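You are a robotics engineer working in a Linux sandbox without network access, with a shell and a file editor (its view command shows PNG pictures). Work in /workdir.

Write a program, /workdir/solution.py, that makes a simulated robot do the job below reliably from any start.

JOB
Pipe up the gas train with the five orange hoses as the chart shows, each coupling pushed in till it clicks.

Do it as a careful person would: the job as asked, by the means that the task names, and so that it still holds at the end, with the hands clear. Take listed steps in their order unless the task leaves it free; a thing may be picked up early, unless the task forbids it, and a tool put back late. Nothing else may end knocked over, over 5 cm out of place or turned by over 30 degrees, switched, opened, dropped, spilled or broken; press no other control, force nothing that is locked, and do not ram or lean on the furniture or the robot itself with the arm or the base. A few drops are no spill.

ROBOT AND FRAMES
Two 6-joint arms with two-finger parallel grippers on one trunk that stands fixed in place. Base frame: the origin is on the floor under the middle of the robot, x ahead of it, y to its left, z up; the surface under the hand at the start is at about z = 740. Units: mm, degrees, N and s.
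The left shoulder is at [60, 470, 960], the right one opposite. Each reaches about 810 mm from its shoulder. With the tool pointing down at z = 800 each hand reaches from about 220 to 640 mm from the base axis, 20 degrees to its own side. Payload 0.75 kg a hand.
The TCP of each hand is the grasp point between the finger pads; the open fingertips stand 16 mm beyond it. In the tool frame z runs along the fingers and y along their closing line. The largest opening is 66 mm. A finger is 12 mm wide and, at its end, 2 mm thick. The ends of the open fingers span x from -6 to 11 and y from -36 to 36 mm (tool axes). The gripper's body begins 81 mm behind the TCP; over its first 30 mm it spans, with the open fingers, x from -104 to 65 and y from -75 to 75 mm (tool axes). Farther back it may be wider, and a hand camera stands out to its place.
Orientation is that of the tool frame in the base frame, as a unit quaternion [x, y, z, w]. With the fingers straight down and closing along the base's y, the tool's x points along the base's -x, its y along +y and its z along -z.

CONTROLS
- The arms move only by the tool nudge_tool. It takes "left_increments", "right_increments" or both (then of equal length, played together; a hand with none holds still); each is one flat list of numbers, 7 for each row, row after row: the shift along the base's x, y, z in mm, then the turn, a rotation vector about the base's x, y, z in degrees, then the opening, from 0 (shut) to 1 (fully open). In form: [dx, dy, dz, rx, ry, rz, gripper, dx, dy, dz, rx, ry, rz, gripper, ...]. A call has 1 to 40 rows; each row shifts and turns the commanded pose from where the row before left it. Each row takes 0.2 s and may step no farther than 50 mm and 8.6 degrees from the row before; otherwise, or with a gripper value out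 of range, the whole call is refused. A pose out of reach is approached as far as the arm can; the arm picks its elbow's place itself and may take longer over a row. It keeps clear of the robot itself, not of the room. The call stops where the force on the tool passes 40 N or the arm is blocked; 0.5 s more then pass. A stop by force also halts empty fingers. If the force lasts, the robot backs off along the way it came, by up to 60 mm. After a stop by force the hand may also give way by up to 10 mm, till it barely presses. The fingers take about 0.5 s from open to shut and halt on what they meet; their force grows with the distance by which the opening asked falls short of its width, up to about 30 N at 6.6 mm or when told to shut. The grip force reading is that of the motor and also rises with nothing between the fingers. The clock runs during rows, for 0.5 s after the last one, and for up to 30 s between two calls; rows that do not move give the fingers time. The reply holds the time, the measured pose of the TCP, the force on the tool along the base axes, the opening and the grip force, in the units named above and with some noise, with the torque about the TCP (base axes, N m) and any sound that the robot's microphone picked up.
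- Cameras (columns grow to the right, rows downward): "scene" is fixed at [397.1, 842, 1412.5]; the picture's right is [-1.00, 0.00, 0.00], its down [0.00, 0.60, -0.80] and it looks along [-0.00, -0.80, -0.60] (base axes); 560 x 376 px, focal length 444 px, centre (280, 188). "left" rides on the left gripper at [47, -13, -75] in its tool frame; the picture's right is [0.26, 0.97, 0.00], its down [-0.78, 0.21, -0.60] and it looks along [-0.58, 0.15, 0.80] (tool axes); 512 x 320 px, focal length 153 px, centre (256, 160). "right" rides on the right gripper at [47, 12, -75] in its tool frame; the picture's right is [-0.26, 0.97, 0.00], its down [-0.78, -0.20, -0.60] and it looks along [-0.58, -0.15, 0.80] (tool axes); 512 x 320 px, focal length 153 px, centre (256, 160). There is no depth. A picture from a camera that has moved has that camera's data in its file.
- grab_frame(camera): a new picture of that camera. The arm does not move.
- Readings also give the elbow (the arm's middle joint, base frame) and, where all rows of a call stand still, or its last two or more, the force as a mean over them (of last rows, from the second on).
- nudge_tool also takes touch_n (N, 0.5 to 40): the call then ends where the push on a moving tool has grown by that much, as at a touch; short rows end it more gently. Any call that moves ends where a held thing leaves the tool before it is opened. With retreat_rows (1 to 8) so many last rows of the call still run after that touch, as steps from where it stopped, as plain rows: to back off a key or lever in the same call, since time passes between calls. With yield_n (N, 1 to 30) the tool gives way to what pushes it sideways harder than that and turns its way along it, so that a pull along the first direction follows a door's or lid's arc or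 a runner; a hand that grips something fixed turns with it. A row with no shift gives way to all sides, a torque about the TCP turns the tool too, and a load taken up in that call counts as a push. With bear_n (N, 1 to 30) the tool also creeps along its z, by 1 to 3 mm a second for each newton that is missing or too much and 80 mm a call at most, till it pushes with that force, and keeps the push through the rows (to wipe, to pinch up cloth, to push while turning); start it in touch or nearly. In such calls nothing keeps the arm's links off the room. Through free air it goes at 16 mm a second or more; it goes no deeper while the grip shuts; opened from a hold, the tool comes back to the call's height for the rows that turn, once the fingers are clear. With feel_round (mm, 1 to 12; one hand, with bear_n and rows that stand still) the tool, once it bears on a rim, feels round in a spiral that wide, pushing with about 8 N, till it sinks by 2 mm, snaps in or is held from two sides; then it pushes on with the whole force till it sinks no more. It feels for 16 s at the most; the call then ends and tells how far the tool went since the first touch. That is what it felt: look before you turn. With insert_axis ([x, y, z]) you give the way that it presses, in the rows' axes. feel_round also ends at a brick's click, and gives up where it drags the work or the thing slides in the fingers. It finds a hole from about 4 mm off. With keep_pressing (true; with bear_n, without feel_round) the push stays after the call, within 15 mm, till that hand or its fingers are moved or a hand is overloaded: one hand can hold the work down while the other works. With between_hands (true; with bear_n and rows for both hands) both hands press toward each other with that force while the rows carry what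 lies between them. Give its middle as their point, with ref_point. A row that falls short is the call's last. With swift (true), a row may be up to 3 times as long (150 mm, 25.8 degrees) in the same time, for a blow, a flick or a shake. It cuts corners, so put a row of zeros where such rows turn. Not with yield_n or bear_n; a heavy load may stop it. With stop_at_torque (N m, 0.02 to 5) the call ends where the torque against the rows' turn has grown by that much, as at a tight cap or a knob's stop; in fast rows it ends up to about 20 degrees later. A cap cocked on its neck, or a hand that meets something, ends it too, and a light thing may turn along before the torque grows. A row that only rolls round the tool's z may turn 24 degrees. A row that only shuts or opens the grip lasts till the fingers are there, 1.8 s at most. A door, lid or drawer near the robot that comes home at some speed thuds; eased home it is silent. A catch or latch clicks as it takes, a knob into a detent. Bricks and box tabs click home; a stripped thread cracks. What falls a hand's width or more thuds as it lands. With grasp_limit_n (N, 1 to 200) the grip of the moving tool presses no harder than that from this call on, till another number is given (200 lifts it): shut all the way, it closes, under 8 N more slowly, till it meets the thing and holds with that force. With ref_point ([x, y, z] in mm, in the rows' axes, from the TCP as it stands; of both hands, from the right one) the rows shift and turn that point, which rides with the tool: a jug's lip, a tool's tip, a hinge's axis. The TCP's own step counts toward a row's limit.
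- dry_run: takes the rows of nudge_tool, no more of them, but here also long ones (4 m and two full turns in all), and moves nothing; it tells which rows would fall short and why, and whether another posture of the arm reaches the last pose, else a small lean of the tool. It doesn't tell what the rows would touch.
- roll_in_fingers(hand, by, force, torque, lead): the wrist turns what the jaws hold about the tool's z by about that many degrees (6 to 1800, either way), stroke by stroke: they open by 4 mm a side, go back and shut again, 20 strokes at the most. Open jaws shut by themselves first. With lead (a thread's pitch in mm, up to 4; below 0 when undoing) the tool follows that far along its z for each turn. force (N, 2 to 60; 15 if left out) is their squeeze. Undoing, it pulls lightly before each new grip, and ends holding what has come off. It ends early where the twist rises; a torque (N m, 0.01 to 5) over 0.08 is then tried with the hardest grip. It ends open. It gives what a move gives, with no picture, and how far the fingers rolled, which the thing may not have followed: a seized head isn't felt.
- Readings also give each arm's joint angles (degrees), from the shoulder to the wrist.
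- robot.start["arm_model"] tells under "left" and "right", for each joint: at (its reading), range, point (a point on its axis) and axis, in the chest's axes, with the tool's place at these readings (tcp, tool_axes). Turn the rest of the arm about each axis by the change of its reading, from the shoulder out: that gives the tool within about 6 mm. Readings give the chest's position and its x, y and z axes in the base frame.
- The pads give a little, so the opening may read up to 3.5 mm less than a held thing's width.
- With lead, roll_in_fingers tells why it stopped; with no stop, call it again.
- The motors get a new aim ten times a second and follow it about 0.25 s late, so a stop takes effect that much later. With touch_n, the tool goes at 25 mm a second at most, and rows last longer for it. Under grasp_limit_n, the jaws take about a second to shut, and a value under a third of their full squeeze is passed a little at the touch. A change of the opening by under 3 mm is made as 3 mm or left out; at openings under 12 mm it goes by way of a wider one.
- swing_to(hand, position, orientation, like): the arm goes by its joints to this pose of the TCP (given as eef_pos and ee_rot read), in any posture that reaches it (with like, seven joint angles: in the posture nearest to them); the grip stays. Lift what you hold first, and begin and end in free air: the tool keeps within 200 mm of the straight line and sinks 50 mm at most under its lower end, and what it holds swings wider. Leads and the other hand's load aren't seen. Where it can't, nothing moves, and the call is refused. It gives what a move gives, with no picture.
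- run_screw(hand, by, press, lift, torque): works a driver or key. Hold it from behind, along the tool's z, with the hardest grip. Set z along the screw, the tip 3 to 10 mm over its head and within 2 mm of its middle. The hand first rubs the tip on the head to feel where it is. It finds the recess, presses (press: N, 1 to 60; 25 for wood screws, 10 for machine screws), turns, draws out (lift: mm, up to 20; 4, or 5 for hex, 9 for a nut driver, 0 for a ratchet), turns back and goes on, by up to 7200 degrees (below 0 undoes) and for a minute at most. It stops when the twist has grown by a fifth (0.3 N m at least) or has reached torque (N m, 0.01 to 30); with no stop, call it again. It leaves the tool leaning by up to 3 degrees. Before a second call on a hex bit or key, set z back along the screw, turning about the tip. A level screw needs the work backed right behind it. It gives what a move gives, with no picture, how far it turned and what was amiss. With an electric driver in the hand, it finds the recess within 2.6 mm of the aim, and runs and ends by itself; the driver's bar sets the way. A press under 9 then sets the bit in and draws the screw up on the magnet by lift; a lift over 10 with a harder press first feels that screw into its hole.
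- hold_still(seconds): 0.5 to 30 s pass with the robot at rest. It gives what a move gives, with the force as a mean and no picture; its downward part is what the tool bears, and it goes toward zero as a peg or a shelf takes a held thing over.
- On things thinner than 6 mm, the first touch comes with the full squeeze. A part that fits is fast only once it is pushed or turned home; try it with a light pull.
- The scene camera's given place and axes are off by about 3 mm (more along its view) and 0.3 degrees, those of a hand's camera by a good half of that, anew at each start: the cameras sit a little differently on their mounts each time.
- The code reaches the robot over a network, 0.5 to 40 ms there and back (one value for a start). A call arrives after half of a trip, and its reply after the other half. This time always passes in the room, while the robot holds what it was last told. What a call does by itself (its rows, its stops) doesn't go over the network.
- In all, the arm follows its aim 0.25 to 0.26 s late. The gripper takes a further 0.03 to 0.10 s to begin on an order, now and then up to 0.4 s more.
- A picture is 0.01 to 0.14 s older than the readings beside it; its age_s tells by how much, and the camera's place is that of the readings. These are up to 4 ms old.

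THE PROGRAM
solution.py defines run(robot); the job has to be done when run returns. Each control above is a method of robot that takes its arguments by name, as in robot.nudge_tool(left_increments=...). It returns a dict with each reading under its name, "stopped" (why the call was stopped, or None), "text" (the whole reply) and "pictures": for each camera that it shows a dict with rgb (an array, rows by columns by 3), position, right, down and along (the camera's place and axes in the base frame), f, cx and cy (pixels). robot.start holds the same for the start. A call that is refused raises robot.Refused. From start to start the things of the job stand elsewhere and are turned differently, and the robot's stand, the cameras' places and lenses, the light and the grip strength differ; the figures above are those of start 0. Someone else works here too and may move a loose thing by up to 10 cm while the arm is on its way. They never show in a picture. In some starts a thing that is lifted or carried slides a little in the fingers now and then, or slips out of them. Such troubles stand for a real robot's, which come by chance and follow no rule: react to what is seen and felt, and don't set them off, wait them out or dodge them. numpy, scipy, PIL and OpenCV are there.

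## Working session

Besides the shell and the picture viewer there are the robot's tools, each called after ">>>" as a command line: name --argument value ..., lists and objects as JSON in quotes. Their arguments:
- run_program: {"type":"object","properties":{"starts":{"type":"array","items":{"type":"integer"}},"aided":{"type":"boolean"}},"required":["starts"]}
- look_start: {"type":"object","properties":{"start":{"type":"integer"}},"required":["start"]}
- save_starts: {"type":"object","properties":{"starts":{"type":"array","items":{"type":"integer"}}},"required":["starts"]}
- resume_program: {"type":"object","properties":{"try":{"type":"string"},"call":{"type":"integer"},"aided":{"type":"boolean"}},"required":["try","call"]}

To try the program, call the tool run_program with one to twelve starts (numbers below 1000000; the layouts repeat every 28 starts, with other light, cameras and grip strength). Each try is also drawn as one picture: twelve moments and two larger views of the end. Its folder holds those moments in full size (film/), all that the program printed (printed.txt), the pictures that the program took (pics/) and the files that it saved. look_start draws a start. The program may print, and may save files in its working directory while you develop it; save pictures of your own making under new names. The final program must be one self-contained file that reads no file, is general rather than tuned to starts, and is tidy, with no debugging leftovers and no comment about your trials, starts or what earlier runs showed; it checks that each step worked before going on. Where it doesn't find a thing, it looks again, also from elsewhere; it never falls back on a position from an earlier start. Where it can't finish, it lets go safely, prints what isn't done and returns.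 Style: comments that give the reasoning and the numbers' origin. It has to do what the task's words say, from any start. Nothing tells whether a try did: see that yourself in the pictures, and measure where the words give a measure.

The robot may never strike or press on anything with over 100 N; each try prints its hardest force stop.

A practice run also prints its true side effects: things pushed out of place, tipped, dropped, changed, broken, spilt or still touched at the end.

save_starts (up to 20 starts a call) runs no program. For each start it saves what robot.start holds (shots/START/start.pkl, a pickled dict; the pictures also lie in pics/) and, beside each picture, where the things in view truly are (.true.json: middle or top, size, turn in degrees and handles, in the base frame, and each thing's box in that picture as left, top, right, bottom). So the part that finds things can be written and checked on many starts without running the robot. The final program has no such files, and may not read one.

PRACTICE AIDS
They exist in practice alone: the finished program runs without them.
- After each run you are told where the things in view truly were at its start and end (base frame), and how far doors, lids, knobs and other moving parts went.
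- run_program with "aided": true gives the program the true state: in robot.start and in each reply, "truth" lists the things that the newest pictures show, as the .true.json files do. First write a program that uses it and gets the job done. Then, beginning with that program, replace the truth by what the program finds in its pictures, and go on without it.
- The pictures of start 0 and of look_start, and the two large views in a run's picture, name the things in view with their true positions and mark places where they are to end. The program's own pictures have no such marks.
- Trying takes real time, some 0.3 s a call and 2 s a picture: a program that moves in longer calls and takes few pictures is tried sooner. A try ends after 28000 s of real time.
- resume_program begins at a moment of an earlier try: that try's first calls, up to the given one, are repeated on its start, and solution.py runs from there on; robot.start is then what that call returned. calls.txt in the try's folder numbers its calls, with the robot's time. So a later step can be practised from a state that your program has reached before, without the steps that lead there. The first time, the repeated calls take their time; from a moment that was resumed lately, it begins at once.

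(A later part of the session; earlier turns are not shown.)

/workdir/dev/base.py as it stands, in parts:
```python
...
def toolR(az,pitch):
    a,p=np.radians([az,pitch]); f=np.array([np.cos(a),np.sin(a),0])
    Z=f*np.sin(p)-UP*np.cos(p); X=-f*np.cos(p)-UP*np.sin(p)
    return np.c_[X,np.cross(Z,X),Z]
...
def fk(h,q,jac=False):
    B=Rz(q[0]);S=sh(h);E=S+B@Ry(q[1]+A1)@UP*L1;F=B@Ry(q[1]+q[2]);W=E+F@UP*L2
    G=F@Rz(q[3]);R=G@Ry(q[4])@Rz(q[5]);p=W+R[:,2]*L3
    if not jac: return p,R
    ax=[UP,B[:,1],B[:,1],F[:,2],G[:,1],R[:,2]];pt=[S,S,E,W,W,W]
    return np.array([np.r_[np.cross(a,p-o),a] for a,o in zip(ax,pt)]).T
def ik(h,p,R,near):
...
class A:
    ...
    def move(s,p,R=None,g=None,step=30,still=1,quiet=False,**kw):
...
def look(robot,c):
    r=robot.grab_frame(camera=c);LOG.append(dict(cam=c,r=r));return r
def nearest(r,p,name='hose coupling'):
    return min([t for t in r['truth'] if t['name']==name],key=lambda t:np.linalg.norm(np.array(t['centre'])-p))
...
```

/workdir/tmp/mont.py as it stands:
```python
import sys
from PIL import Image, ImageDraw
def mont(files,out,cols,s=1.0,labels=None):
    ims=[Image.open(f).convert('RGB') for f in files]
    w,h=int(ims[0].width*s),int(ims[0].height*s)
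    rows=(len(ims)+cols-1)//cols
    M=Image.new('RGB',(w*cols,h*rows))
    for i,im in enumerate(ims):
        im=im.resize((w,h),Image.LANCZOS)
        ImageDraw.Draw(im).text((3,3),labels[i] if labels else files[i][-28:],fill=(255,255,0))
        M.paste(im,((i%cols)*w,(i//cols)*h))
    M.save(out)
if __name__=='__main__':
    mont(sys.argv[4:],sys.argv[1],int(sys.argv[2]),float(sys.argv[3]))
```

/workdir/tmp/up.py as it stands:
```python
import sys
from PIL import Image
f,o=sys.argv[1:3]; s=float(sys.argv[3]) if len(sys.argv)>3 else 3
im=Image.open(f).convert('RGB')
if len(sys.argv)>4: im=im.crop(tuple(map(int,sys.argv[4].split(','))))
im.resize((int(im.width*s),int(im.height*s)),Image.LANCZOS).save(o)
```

View /workdir/tmp/a.png

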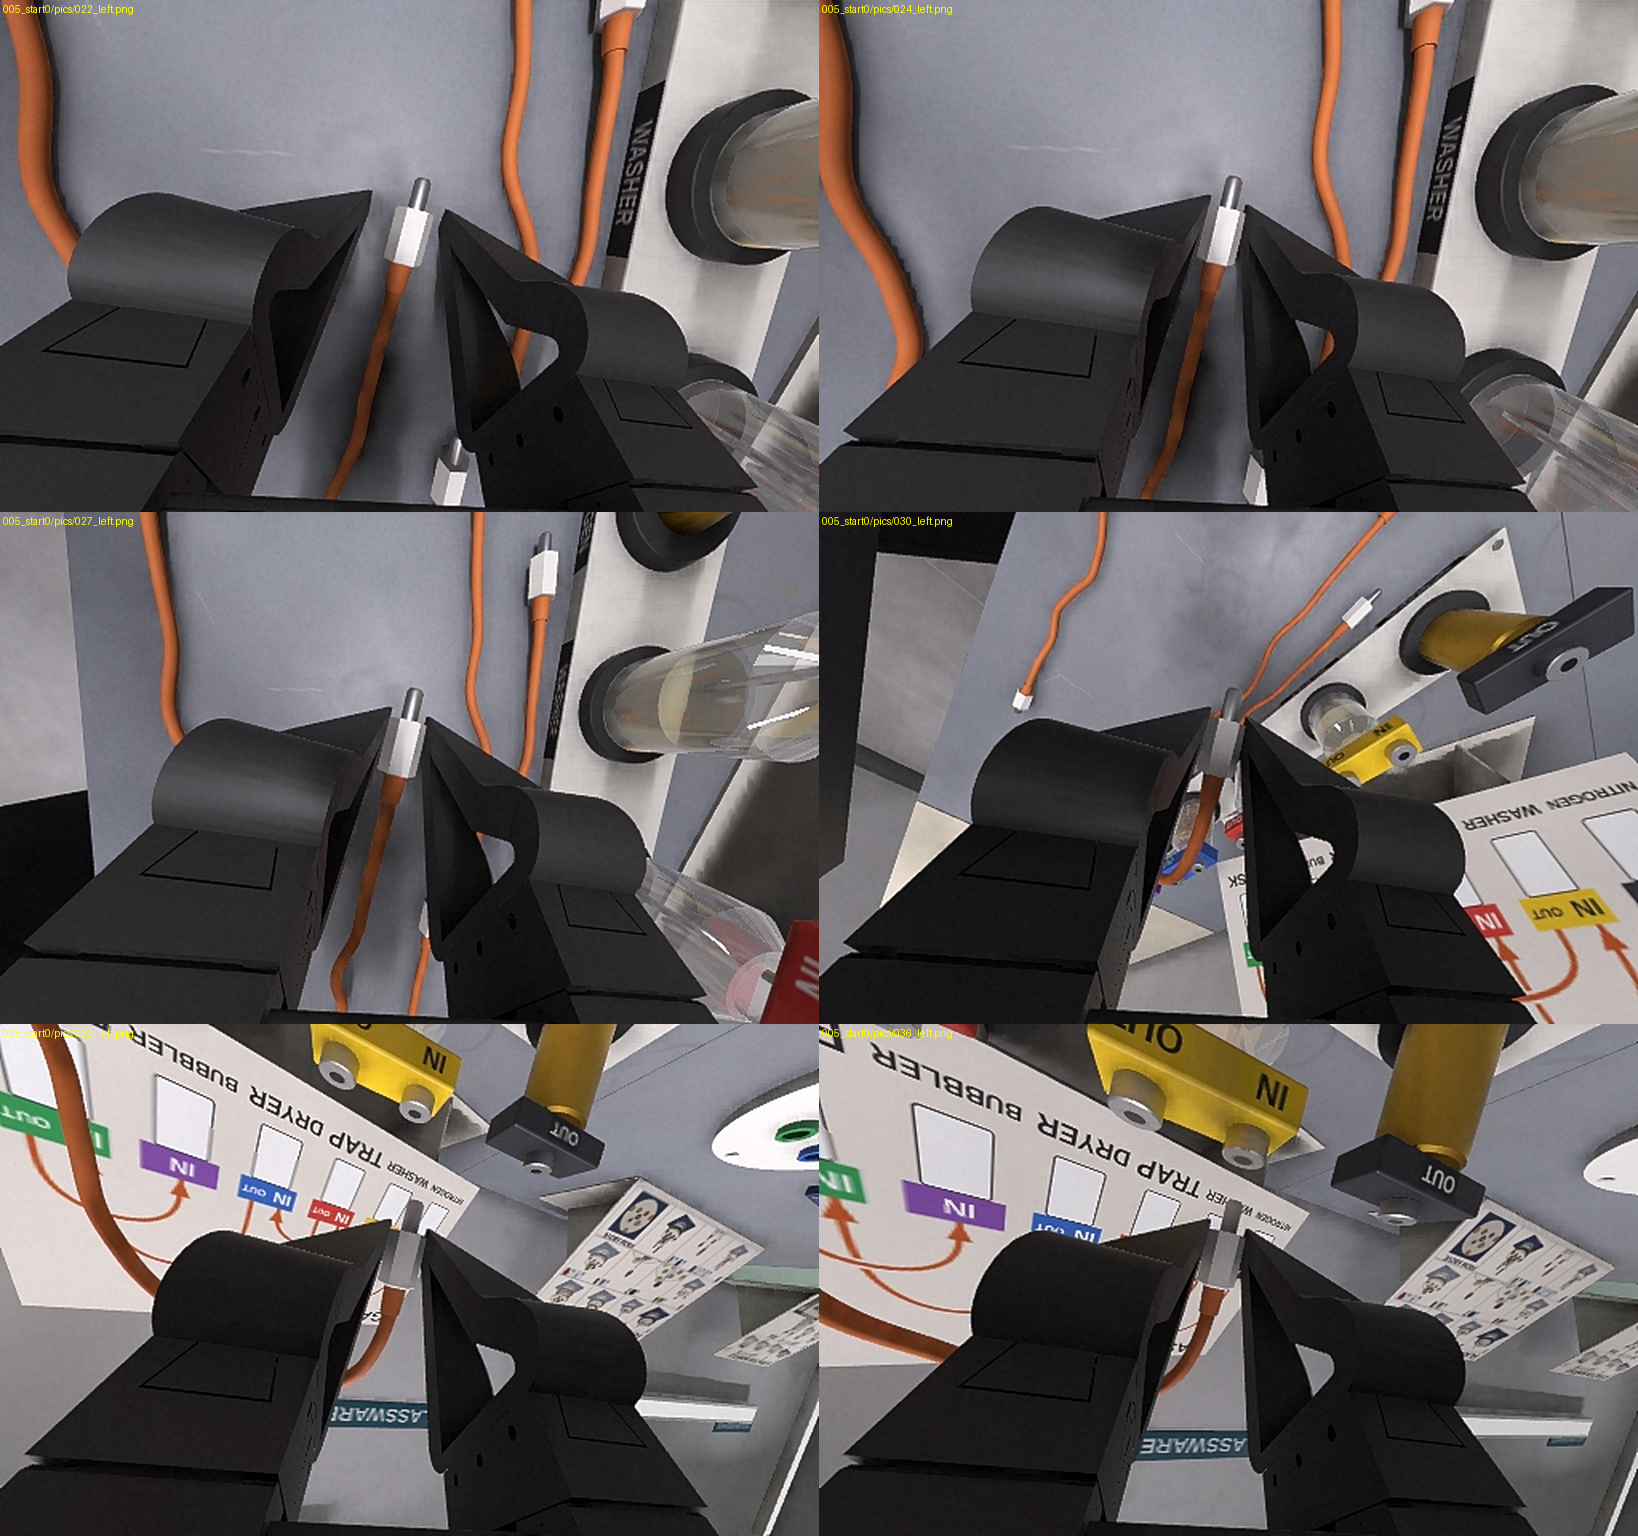

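View /workdir/tmp/b.png

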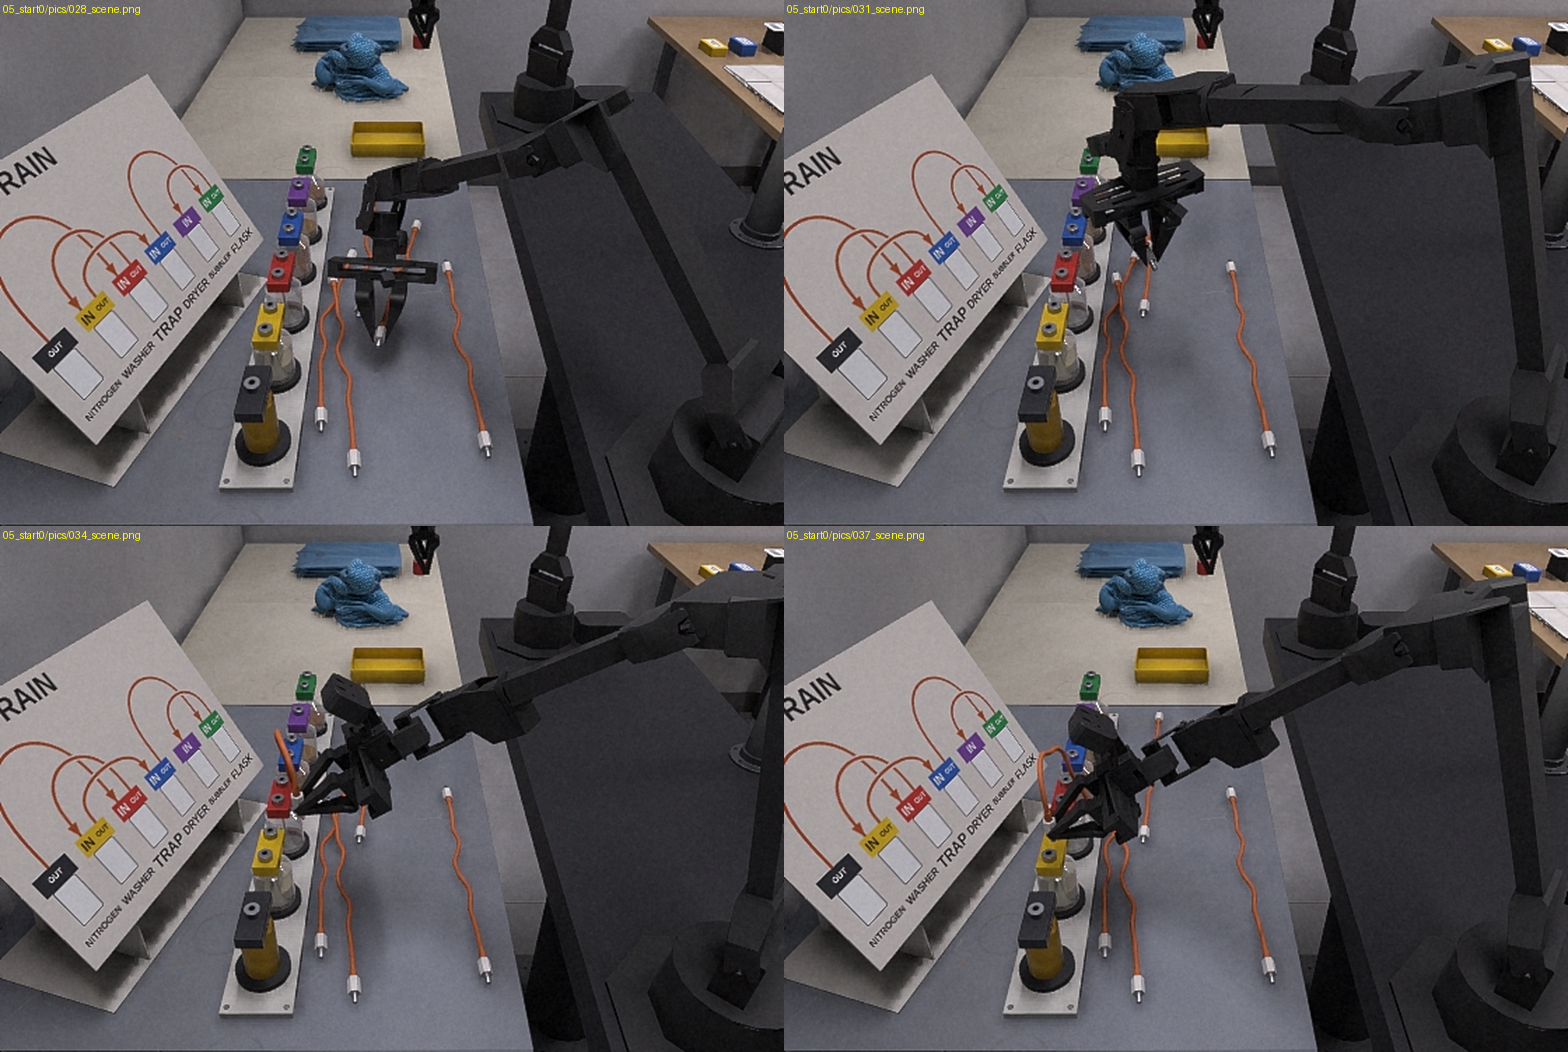

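```bash
cd /workdir; cat >> dev/base.py <<'E'
def fine(a,p,R,n=8,tol=.5):
    if not hasattr(a,'d'): a.d={1:np.radians([.4,.3,.6,.9,.5,.9]),-1:-np.radians([.4,.9,.6,.9,.5,.9])}
    qt=ik(a.h,np.array(p,float),R,a.q)
    lever=np.array([500,500,400,120,200,30.])
    for i in range(n):
        q=ik(a.h,a.pos,a.rot,a.q);e=qt-q;qc=ik(a.h,a.p,a.R,q)
        if np.linalg.norm(a.pos-p)<tol and i: break
        s=np.sign(e)*(np.abs(e)*lever>.25)
        for j in range(6):
            if s[j]: qc[j]=qt[j]+a.d[s[j]][j]
        a.move(*fk(a.h,qc),quiet=True)
        q2=ik(a.h,a.pos,a.rot,a.q)
        for j in range(6):
            if s[j]:
                if (q2[j]-q[j])*s[j]*lever[j]>.3: a.d[s[j]][j]=qc[j]-q2[j]
                else: a.d[s[j]][j]+=s[j]*np.radians(.12)
        with np.printoptions(precision=2): print('  fine',a.pos-p,'want',np.degrees(e),'got',np.degrees(q2-q),'dq',np.degrees(qc-q2))
def rep(a,robot,c=True):
    r=look(robot,a.h);t=nearest(r,a.pos);print('   TRUE',t['centre'],t['tilt'],t['yaw'],'rel',np.array(t['centre'])-a.pos);return np.array(t['centre'])
E
cat > dev/e3.py <<'E'
def main(robot):
    G=toolR(10,60)
    L=A(robot,'left',(np.array([548,250,915.]),G,0))
    c=rep(L,robot)
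    fine(L,L.pos+[559,251,895]-c,G);c=rep(L,robot)
    fine(L,L.pos+[559,251,889]-c,G);c=rep(L,robot)
    for d in ([2,0,0],[-2,0,0],[0,2,0],[0,-2,0]):
        print(d);fine(L,L.pos+d,G);rep(L,robot)
    r=L.move(L.p,still=1,bear_n=25,feel_round=5,insert_axis=[0,0,-1]);print(r['text']);rep(L,robot);look(robot,'scene')
    print({k:v for k,v in r.items() if k not in('text','truth','pictures')})
    r=L.move(L.p);rep(L,robot)
    r=L.move(L.p,g=.45,still=3);rep(L,robot)
    r=L.move(L.p-G[:,2]*80);rep(L,robot)
    r=L.move([330,300,1000],toolR(0,0));r=look(robot,'left');look(robot,'scene')
    for t in r['truth']: print(t)
E
cat dev/base.py dev/e3.py > solution.py
```

```text
(no output)
```

>>> resume_program --try "runs/005_start0" --call 31 --aided true

```text
start 0: the program ran to its end; ended at 82 s after 60 calls; force stops 0; side effects: none; picture: runs/006_start0/film.png
truly, at the start (base frame, mm): gas hose middle [286.0, 160.0, 744.0]; hose coupling middle [273.0, 341.0, 747.0], turned 3.0 degrees; hose coupling middle [295.0, -21.0, 747.0], turned -177.0 degrees; gas hose middle [381.0, 18.0, 744.0]; hose coupling middle [412.0, 197.0, 747.0], turned -10.0 degrees; hose coupling middle [343.0, -160.0, 747.0], turned 168.0 degrees; gas hose middle [490.0, 121.0, 744.0]; hose coupling middle [487.0, 301.0, 747.0], turned 5.0 degrees; hose coupling middle [464.0, -58.0, 747.0], turned 169.0 degrees; gas hose middle [433.0, -101.0, 744.0]; hose coupling middle [444.0, 81.0, 747.0], turned -5.0 degrees; hose coupling middle [427.0, -282.0, 747.0], turned 180.0 degrees; gas hose middle [465.0, 189.0, 745.0]; hose coupling middle [440.0, 369.0, 747.0], turned 6.0 degrees; hose coupling middle [493.0, 10.0, 748.0], turned -169.0 degrees; hose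 chart middle [755.0, 175.0, 913.0], turned -107.0 degrees
truly, at the end (base frame, mm): gas hose middle [286.0, 160.0, 744.0]; hose coupling middle [273.0, 341.0, 747.0], turned 3.0 degrees; hose coupling middle [295.0, -21.0, 747.0], turned -177.0 degrees; gas hose middle [506.0, 98.0, 751.0]; hose coupling middle [510.0, 279.0, 759.0], turned 1.0 degrees; hose coupling middle [497.0, -83.0, 747.0], turned 176.0 degrees; gas hose middle [489.0, 121.0, 744.0]; hose coupling middle [488.0, 302.0, 747.0], turned 5.0 degrees; hose coupling middle [468.0, -59.0, 747.0], turned 172.0 degrees; gas hose middle [436.0, -100.0, 744.0]; hose coupling middle [444.0, 81.0, 747.0], turned -3.0 degrees; hose coupling middle [426.0, -282.0, 747.0], turned 178.0 degrees; gas hose middle [464.0, 189.0, 745.0]; hose coupling middle [440.0, 369.0, 747.0], turned 6.0 degrees; hose coupling middle [493.0, 10.0, 748.0], turned -169.0 degrees; yellow tray middle [400.0, -505.0, 757.0], turned -90.0 degrees
  -0.8  -3.38 -1.8   6.98  2.1 ] F [-1.7, 0.2, -3.0] w 29.7  81.7
{'name': 'gas hose', 'centre': [286.0, 160.0, 744.0], 'corners': [[275.0, 320.0, 747.0], [294.0, 0.0, 747.0], [294.0, 0.0, 747.0], [275.0, 320.0, 747.0]], 'top_z': 747.0}
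{'name': 'hose coupling', 'centre': [273.0, 341.0, 747.0], 'size': [16.0, 14.0, 47.0], 'yaw': 3.0, 'tilt': 90, 'foot_top_z': [740.0, 754.0]}
{'name': 'hose coupling', 'centre': [295.0, -21.0, 747.0], 'size': [16.0, 14.0, 47.0], 'yaw': -177.0, 'tilt': 90, 'foot_top_z': [740.0, 754.0]}
{'name': 'gas hose', 'centre': [506.0, 98.0, 751.0], 'corners': [[508.0, 257.0, 760.0], [498.0, -62.0, 747.0], [498.0, -62.0, 747.0], [508.0, 257.0, 760.0]], 'top_z': 761.0}
{'name': 'hose coupling', 'centre': [510.0, 279.0, 759.0], 'size': [16.0, 14.0, 47.0], 'yaw': 1.0, 'tilt': 88, 'foot_top_z': [749.0, 770.0]}
{'name': 'hose coupling', 'centre': [497.0, -83.0, 747.0], 'size': [16.0, 14.0, 47.0], 'yaw': 176.0, 'tilt': 90, 'foot_top_z': [737.0, 757.0]}
{'name': 'gas hose', 'centre': [489.0, 121.0, 744.0], 'corners': [[471.0, -38.0, 747.0], [471.0, -38.0, 747.0], [489.0, 280.0, 747.0], [489.0, 280.0, 747.0]], 'top_z': 747.0}
{'name': 'hose coupling', 'centre': [488.0, 302.0, 747.0], 'size': [16.0, 14.0, 47.0], 'yaw': 5.0, 'tilt': 90, 'foot_top_z': [740.0, 754.0]}
{'name': 'hose coupling', 'centre': [468.0, -59.0, 747.0], 'size': [16.0, 14.0, 47.0], 'yaw': 172.0, 'tilt': 90, 'foot_top_z': [740.0, 754.0]}
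{'name': 'gas hose', 'centre': [436.0, -100.0, 744.0], 'corners': [[427.0, -260.0, 747.0], [427.0, -260.0, 747.0], [442.0, 60.0, 747.0], [442.0, 60.0, 747.0]], 'top_z': 747.0}
{'name': 'hose coupling', 'centre': [444.0, 81.0, 747.0], 'size': [16.0, 14.0, 47.0], 'yaw': -3.0, 'tilt': 90, 'foot_top_z': [740.0, 754.0]}
{'name': 'hose coupling', 'centre': [426.0, -282.0, 747.0], 'size': [16.0, 14.0, 47.0], 'yaw': 178.0, 'tilt': 90, 'foot_top_z': [740.0, 754.0]}
{'name': 'gas hose', 'centre': [464.0, 189.0, 745.0], 'corners': [[442.0, 347.0, 747.0], [489.0, 31.0, 749.0], [489.0, 31.0, 749.0], [442.0, 347.0, 747.0]], 'top_z': 750.0}
{'name': 'hose coupling', 'centre': [440.0, 369.0, 747.0], 'size': [16.0, 14.0, 47.0], 'yaw': 6.0, 'tilt': 90, 'foot_top_z': [740.0, 754.0]}
{'name': 'hose coupling', 'centre': [493.0, 10.0, 748.0], 'size': [16.0, 14.0, 47.0], 'yaw': -169.0, 'tilt': 87, 'foot_top_z': [739.0, 756.0]}
{'name': 'yellow tray', 'centre': [400.0, -505.0, 757.0], 'size': [125.0, 170.0, 35.0], 'yaw': -90.0, 'tilt': 0, 'foot_top_z': [740.0, 775.0]}
```

```bash
cd /workdir; grep -v "^{'name" runs/006_start0/printed.txt | cut -c1-250; P=runs/006_start0/pics; ls $P | grep png | tr '\n' ' '; python3 tmp/mont.py tmp/a.png 2 1.6 $(ls $P/*left.png | tail -7|head -6)
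```

```text
   TRUE [548.0, 253.0, 909.0] 3 100.0 rel [ 5.5  2.  -3.1]
  fine [-0.4  2.2 -1.1] want [ 0.58  3.33 -2.23  1.78  0.04 -2.99] got [ 0.83  3.22 -1.34  3.9  -0.16 -4.52] dq [ 0.15  0.41 -1.5  -1.22  0.44  0.63]
  fine [ 0.4 -1.5  1.2] want [-0.25  0.11 -0.9  -2.12  0.2   1.53] got [-0.4   0.16 -0.98 -1.58  0.37  1.41] dq [-0.25  0.37 -1.42 -1.43  0.33  1.02]
  fine [-4.7  0.4 -5.4] want [ 0.15 -0.05  0.08 -0.53 -0.17  0.12] got [ 0.05 -0.2   1.13 -0.34 -0.79 -0.07] dq [ 0.25 -0.75 -0.45 -1.63  0.11  1.09]
  fine [-0.9 -0.6 -0.6] want [ 0.1   0.15 -1.05 -0.19  0.61  0.19] got [-0.02  0.15 -1.   -0.42  0.62 -0.05] dq [ 0.36  0.37 -1.47 -1.4   0.32  1.14]
  fine [ 0.6 -0.2  1. ] want [ 0.12  0.01 -0.05  0.23 -0.    0.24] got [ 0.15 -0.04 -0.12  0.35 -0.04  0.24] dq [ 0.33  0.41 -1.39 -1.34  0.36  0.9 ]
  fine [-0.8  0.6 -1.2] want [-0.04  0.05  0.07 -0.13  0.04  0.  ] got [-0.02  0.04  0.3  -0.03 -0.   -0.13] dq [-0.26  0.37 -0.67 -1.5   0.37  1.03]
  fine [-0.8 -0.4 -1.2] want [-0.01  0.   -0.23 -0.1   0.04  0.13] got [-0.07  0.03 -0.19 -0.43 -0.08  0.26] dq [-0.2   0.34 -1.43 -1.07  0.45  0.77]
  fine [-0.2 -0.3 -0.4] want [ 0.06 -0.03 -0.03  0.33  0.12 -0.13] got [ 0.04 -0.01 -0.06  0.14  0.05 -0.06] dq [ 0.35 -0.77 -1.36 -1.15  0.39  0.83]
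   TRUE [559.0, 251.0, 895.0] 3 101.0 rel [ 5.7  2.3 -2.7]
  fine [ 0.2 -0.6  0.9] want [-0.03  0.81  0.17  1.29  0.16 -1.55] got [-0.14  0.84  0.04  1.31  0.41 -1.86] dq [-0.26  0.34 -0.55 -1.17  0.19  0.93]
  fine [ 0.2 -0.7  0.9] want [ 0.11 -0.03  0.13 -0.02 -0.25  0.3 ] got [ 0.11 -0.12  0.25  0.58 -0.39 -0.03] dq [ 0.35 -0.77 -0.67 -1.75  0.25  0.96]
  fine [ 0.6 -0.1  1. ] want [-0.    0.09 -0.12 -0.59  0.13  0.33] got [ 0.04  0.04 -0.22 -0.62  0.1  -0.29] dq [ 0.31  0.4  -1.32 -1.49  0.22  1.25]
  fine [ 0.8 -0.2  1. ] want [-0.04  0.05  0.1   0.03  0.03  0.62] got [-0.01  0.05 -0.08 -0.06  0.05  0.22] dq [-0.29  0.4  -0.49 -1.43  0.17  1.42]
  fine [ 0.7 -0.3  1. ] want [-0.03  0.01  0.18  0.09 -0.01  0.4 ] got [-0.   -0.02  0.06  0.14 -0.05  0.22] dq [-0.41  0.43 -0.43 -1.57  0.22  1.2 ]
  fine [ 0.7 -0.3  1. ] want [-0.03  0.03  0.12 -0.05  0.03  0.18] got [-0.03  0.04 -0.05 -0.07  0.11  0.36] dq [-0.5   0.4  -0.26 -1.5   0.11  0.84]
  fine [ 0.6 -0.3  1. ] want [ 0.   -0.01  0.17  0.02 -0.08 -0.18] got [-0.01 -0.01  0.02  0.    0.01 -0.01] dq [-0.49  0.41 -0.16 -1.5   0.16  0.86]
  fine [ 0.6 -0.3  1. ] want [ 0.01  0.    0.15  0.02 -0.08 -0.17] got [-0.02  0.02 -0.02 -0.04  0.05  0.18] dq [-0.48  0.39 -0.02 -1.47 -0.01  0.68]
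   TRUE [559.0, 251.0, 890.0] 3 101.0 rel [ 5.1  2.6 -2.7]
[2, 0, 0]
  fine [-0.7 -0.6 -0.1] want [ 0.22  0.16 -0.43 -0.31 -0.3   0.3 ] got [ 0.14  0.1  -0.32 -0.3  -0.36 -0.16] dq [ 0.43  0.46 -1.42 -1.5   0.07  0.84]
  fine [-0.5 -0.7 -0.1] want [ 0.08  0.07 -0.1  -0.    0.07  0.46] got [ 0.04 -0.01  0.01  0.1  -0.12 -0.11] dq [ 0.47  0.54 -1.53 -1.6   0.19  0.96]
  fine [ 0.7 -0.2 -0.1] want [ 0.04  0.07 -0.11 -0.1   0.18  0.57] got [ 0.07  0.18 -0.31 -0.27  0.16  0.6 ] dq [ 0.44  0.48 -1.34 -1.33  0.25  1.12]
  fine [-1.7  0.3 -0.1] want [-0.03 -0.11  0.21  0.17  0.03 -0.03] got [-0.12 -0.34  0.58  0.16  0.    0.03] dq [-0.54 -0.54 -0.45 -1.16  0.25  1.09]
  fine [-0.3  0.5 -0.2] want [ 0.08  0.23 -0.38  0.01  0.02 -0.05] got [ 0.16  0.13 -0.13  0.36 -0.16 -0.01] dq [ 0.35  0.58 -1.59 -1.53  0.41  1.1 ]
  fine [ 0.7 -0.2 -0.2] want [-0.08  0.11 -0.25 -0.36  0.19 -0.05] got [ 0.02  0.15 -0.37 -0.43 -0.07  0.23] dq [-0.64  0.54 -1.46 -1.43  0.51  0.86]
  fine [ 0.3 -0.2 -0.2] want [-0.1  -0.04  0.13  0.07  0.26 -0.28] got [-0.03 -0.04  0.08  0.02  0.03 -0.06] dq [-0.73 -0.54 -0.4  -1.45  0.6   0.92]
   TRUE [561.0, 251.0, 890.0] 3 101.0 rel [ 4.8  2.8 -2.5]
[-2, 0, 0]
  fine [-0.7 -2.  -0.1] want [-0.24 -0.14  0.36  0.14  0.36 -0.49] got [-0.58  0.04  0.15 -0.11  0.78  0.09] dq [-0.44 -0.72 -0.19 -0.92  0.07  0.36]
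  fine [-1.  -1.8  0. ] want [ 0.34 -0.18  0.22  0.25 -0.42 -0.58] got [ 0.2  -0.29  0.42  0.62 -0.67 -0.38] dq [ 0.5  -0.55 -0.39 -1.41  0.32  0.62]
  fine [ 0.3 -0.4  0.1] want [ 0.14  0.11 -0.2  -0.37  0.25 -0.19] got [ 0.21  0.07 -0.2  -0.24 -0.02 -0.44] dq [ 0.43  0.58 -1.47 -1.56  0.33  1.06]
  fine [ 0.6 -0.2  0.1] want [-0.06  0.04 -0.01 -0.14  0.26  0.25] got [-0.04  0.11 -0.29 -0.68  0.24  0.28] dq [-0.46  0.5  -1.17 -1.02  0.21  0.78]
  fine [ 0.5 -0.3  0.1] want [-0.02 -0.07  0.29  0.54  0.02 -0.04] got [-0.05  0.04  0.02  0.15  0.13 -0.03] dq [-0.41 -0.66 -0.12 -1.02  0.08  0.8 ]
  fine [-0.3 -0.2  0. ] want [ 0.03 -0.11  0.26  0.39 -0.11 -0.01] got [ 0.01 -0.14  0.54  1.18 -0.13 -0.32] dq [-0.42 -0.64 -0.54 -1.81  0.34  1.13]
   TRUE [559.0, 251.0, 890.0] 3 100.0 rel [ 5.1  3.  -2.5]
[0, 2, 0]
  fine [ 0.6 -0.2 -0.1] want [ 0.19 -0.15  0.07 -0.47 -0.09  0.05] got [ 0.23 -0.05  0.14  0.26 -0.12  0.02] dq [ 0.39 -0.73 -0.61 -1.75  0.37  1.11]
  fine [-0.2 -1.8  0.5] want [-0.04 -0.09 -0.07 -0.73  0.03  0.04] got [-0.24 -0.05 -0.3  -1.08  0.12  0.49] dq [-0.26 -0.77 -1.24 -0.79  0.25  0.62]
  fine [-0.3  0.5  0.4] want [ 0.2  -0.05  0.23  0.35 -0.09 -0.46] got [ 0.14 -0.08  0.2   0.05  0.16 -0.54] dq [ 0.45 -0.74 -0.58 -1.51  0.12  1.16]
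  fine [0.4 1.1 0.1] want [ 0.05  0.03  0.03  0.3  -0.25  0.09] got [ 0.18  0.01  0.06  0.34 -0.26 -0.17] dq [ 0.32  0.53 -0.64 -1.74  0.25  1.34]
  fine [0.  0.6 0.1] want [-0.12  0.03 -0.03 -0.04  0.    0.26] got [-0.14  0.06 -0.12 -0.36  0.24  0.62] dq [-0.24  0.47 -0.52 -1.37  0.02  0.71]
  fine [-0.4  0.3  0.4] want [ 0.02 -0.03  0.09  0.32 -0.23 -0.36] got [ 0.03 -0.17  0.15  0.06 -0.29 -0.03] dq [-0.27 -0.6  -0.64 -1.48  0.31  0.74]
  fine [-0.3  0.3  0.1] want [-0.01  0.14 -0.06  0.26  0.06 -0.33] got [-0.01  0.07  0.01  0.19  0.06 -0.46] dq [-0.26  0.69 -1.31 -1.55  0.25  1.2 ]
   TRUE [559.0, 253.0, 890.0] 3 101.0 rel [ 5.4  2.7 -2.6]
[0, -2, 0]
  fine [1.6 0.7 0.2] want [-0.22  0.17 -0.28 -0.22  0.15  0.32] got [-0.07  0.33 -0.54 -0.17  0.21  0.27] dq [-0.39  0.53 -1.1  -0.85  0.15  0.93]
  fine [ 0.7 -1.9  0. ] want [-0.15 -0.16  0.26 -0.06 -0.06  0.05] got [-0.2  -0.02  0.18  0.65 -0.24 -0.23] dq [-0.34 -0.74 -0.57 -1.51  0.39  1.16]
  fine [ 0.4 -1.9 -0.3] want [ 0.05 -0.14  0.07 -0.71  0.18  0.28] got [-0.04  0.02  0.04  0.03  0.08  0.07] dq [ 0.42 -0.89 -0.54 -1.6   0.25  1.1 ]
  fine [ 0.8 -0.4 -0.1] want [ 0.09 -0.16  0.03 -0.74  0.11  0.21] got [ 0.13 -0.03  0.01 -0.12  0.08  0.03] dq [ 0.41 -0.97 -0.55 -1.6   0.29  1.07]
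  fine [0.  0.1 0.1] want [-0.04 -0.13  0.02 -0.63  0.02  0.18] got [-0.06 -0.11 -0.04 -0.81  0.13  0.47] dq [-0.31 -0.98 -0.5  -0.91  0.16  0.6 ]
   TRUE [559.0, 251.0, 890.0] 3 101.0 rel [ 5.4  2.6 -2.7]
l cmd [554.3 244.8 903.4] err [  8.   -4.1 -21.2] dq [  0.15  -4.8    0.34 -10.26  -2.36  10.23] F [-1.4, -0.2, 1.7] w 14.5 stopped in row 2 (left hand): it sank and bears again, or is held from two sides; the commanded pose is now the measured one 7
time: 75.4
left_eef_pos: [562.3, 240.7, 882.2]
left_ee_rot: [-0.073, 0.843, 0.038, 0.532]
left_ft_force: [-1.4, -0.2, 1.7]
left_mean force: [-1.37, 0.68, 8.5]
left_torque: [0.06, -0.08, 0.06]
left_grip_width: 14.5
left_finger_force: 29.9
left_joint angles: [38.4, 31.3, 0.0, 105.0, -102.3, 42.7, 132.4]
left_elbow: [221.9, 342.1, 1185.0]
right_eef_pos: [329.4, -300.7, 1064.6]
right_ee_rot: [-0.002, 1.0, -0.004, -0.01]
right_ft_force: [0.3, 0.0, -0.1]
right_mean force: [0.29, 0.21, -0.01]
right_torque: [-0.01, -0.02, -0.03]
right_grip_width: 66.0
right_finger_force: 0.0
right_joint angles: [32.0, -7.1, 0.0, 97.2, 0.2, 91.0, 31.8]
right_elbow: [79.2, -457.9, 1265.0]
left joints allow a turn about the tool's z of: [300.0, -40.0]
the left tool went since the first touch: [6.8, -3.8, -10.3]
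chest position: [-0.2, -0.1, 959.9]
chest axes: [[1.0, 0.0, 0.0001], [0.0, 1.0, 0.0], [-0.0001, 0.0, 1.0]]
stopped in row 2 (left hand): it sank and bears again, or is held from two sides; the commanded pose is now the measured one
   TRUE [568.0, 244.0, 880.0] 2 100.0 rel [ 5.7  3.3 -2.2]
{'stopped': 'stopped in row 2 (left hand): it sank and bears again, or is held from two sides; the commanded pose is now the measured one', 'time': 75.4, 'left_eef_pos': [562.3, 240.7, 882.2], 'left_ee_rot': [-0.073, 0.843, 0.038, 0.532], 'left_ft_fo
l cmd [554.3 244.8 903.4] err [  8.   -4.2 -21.1] dq [  0.15  -4.8    0.34 -10.16  -2.36  10.33] F [0.0, 0.1, 0.6] w 14.5  76.3
   TRUE [568.0, 244.0, 880.0] 2 100.0 rel [ 5.7  3.4 -2.3]
l cmd [554.3 244.8 903.4] err [  7.9  -6.6 -20.3] dq [  0.35  -4.7    0.44 -10.36  -2.26  10.33] F [1.2, -0.6, 0.1] w 29.7  77.9
   TRUE [573.0, 244.0, 878.0] 57 82.0 rel [10.8  5.8 -5.1]
l cmd [486.1 232.8 943.4] err [ 11.9  -3.6 -23.9] dq [-0.42 -5.45  0.05 -9.82 -1.1  10.69] F [4.8, -3.9, -2.9] w 29.7  79.2
   TRUE [510.0, 279.0, 759.0] 88 1.0 rel [  12.    49.8 -160.5]
l cmd [ 330.  300. 1000.] err [  7.3  -3.3 -21.2] dq [ 0.9  -0.8  -3.38 -1.8   6.98  2.1 ] F [-1.7, 0.2, -3.0] w 29.7  81.7
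038_left.png 048_left.png 058_left.png 068_left.png 076_left.png 085_left.png 092_left.png 095_left.png 096_scene.png 098_left.png 100_left.png 102_left.png 105_left.png 106_scene.png 
```

View /workdir/tmp/a.png

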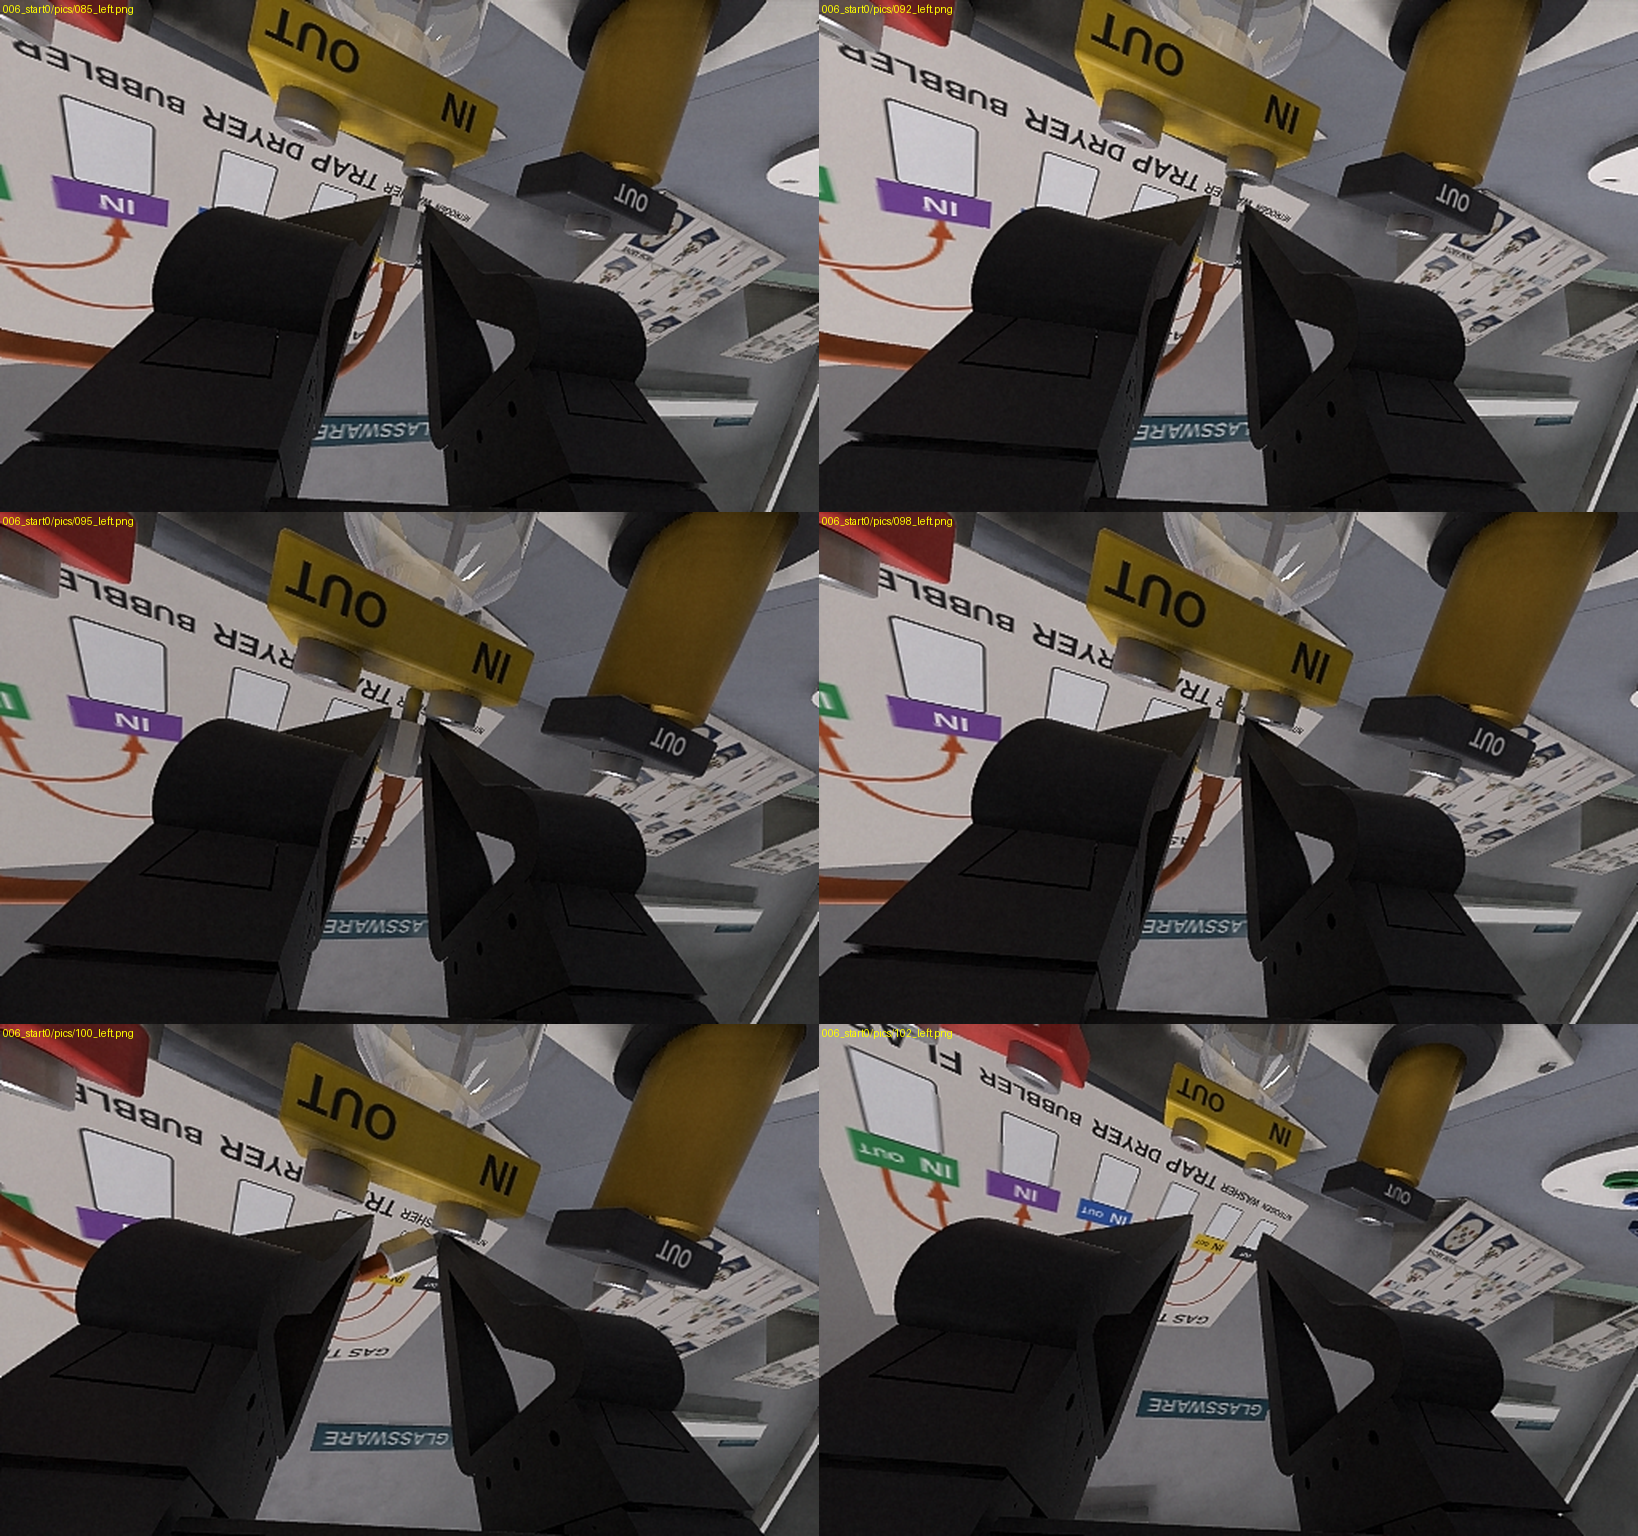

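```bash
cd /workdir; python3 tmp/up.py runs/003_start0/pics/010_left.png tmp/a.png 4 60,0,460,130; python3 tmp/up.py runs/005_start0/pics/022_left.png tmp/b1.png 8 215,95,305,205;  python3 tmp/up.py runs/006_start0/pics/048_left.png tmp/b2.png 8 215,85,305,195; python3 -c "
from PIL import Image
a,b,c=[Image.open('tmp/'+f+'.png') for f in ('a','b1','b2')]
M=Image.new('RGB',(1600,520+880));M.paste(a,(0,0));M.paste(b,(0,520));M.paste(c,(730,520));M.save('tmp/a.png')"
```

```text
(no output)
```

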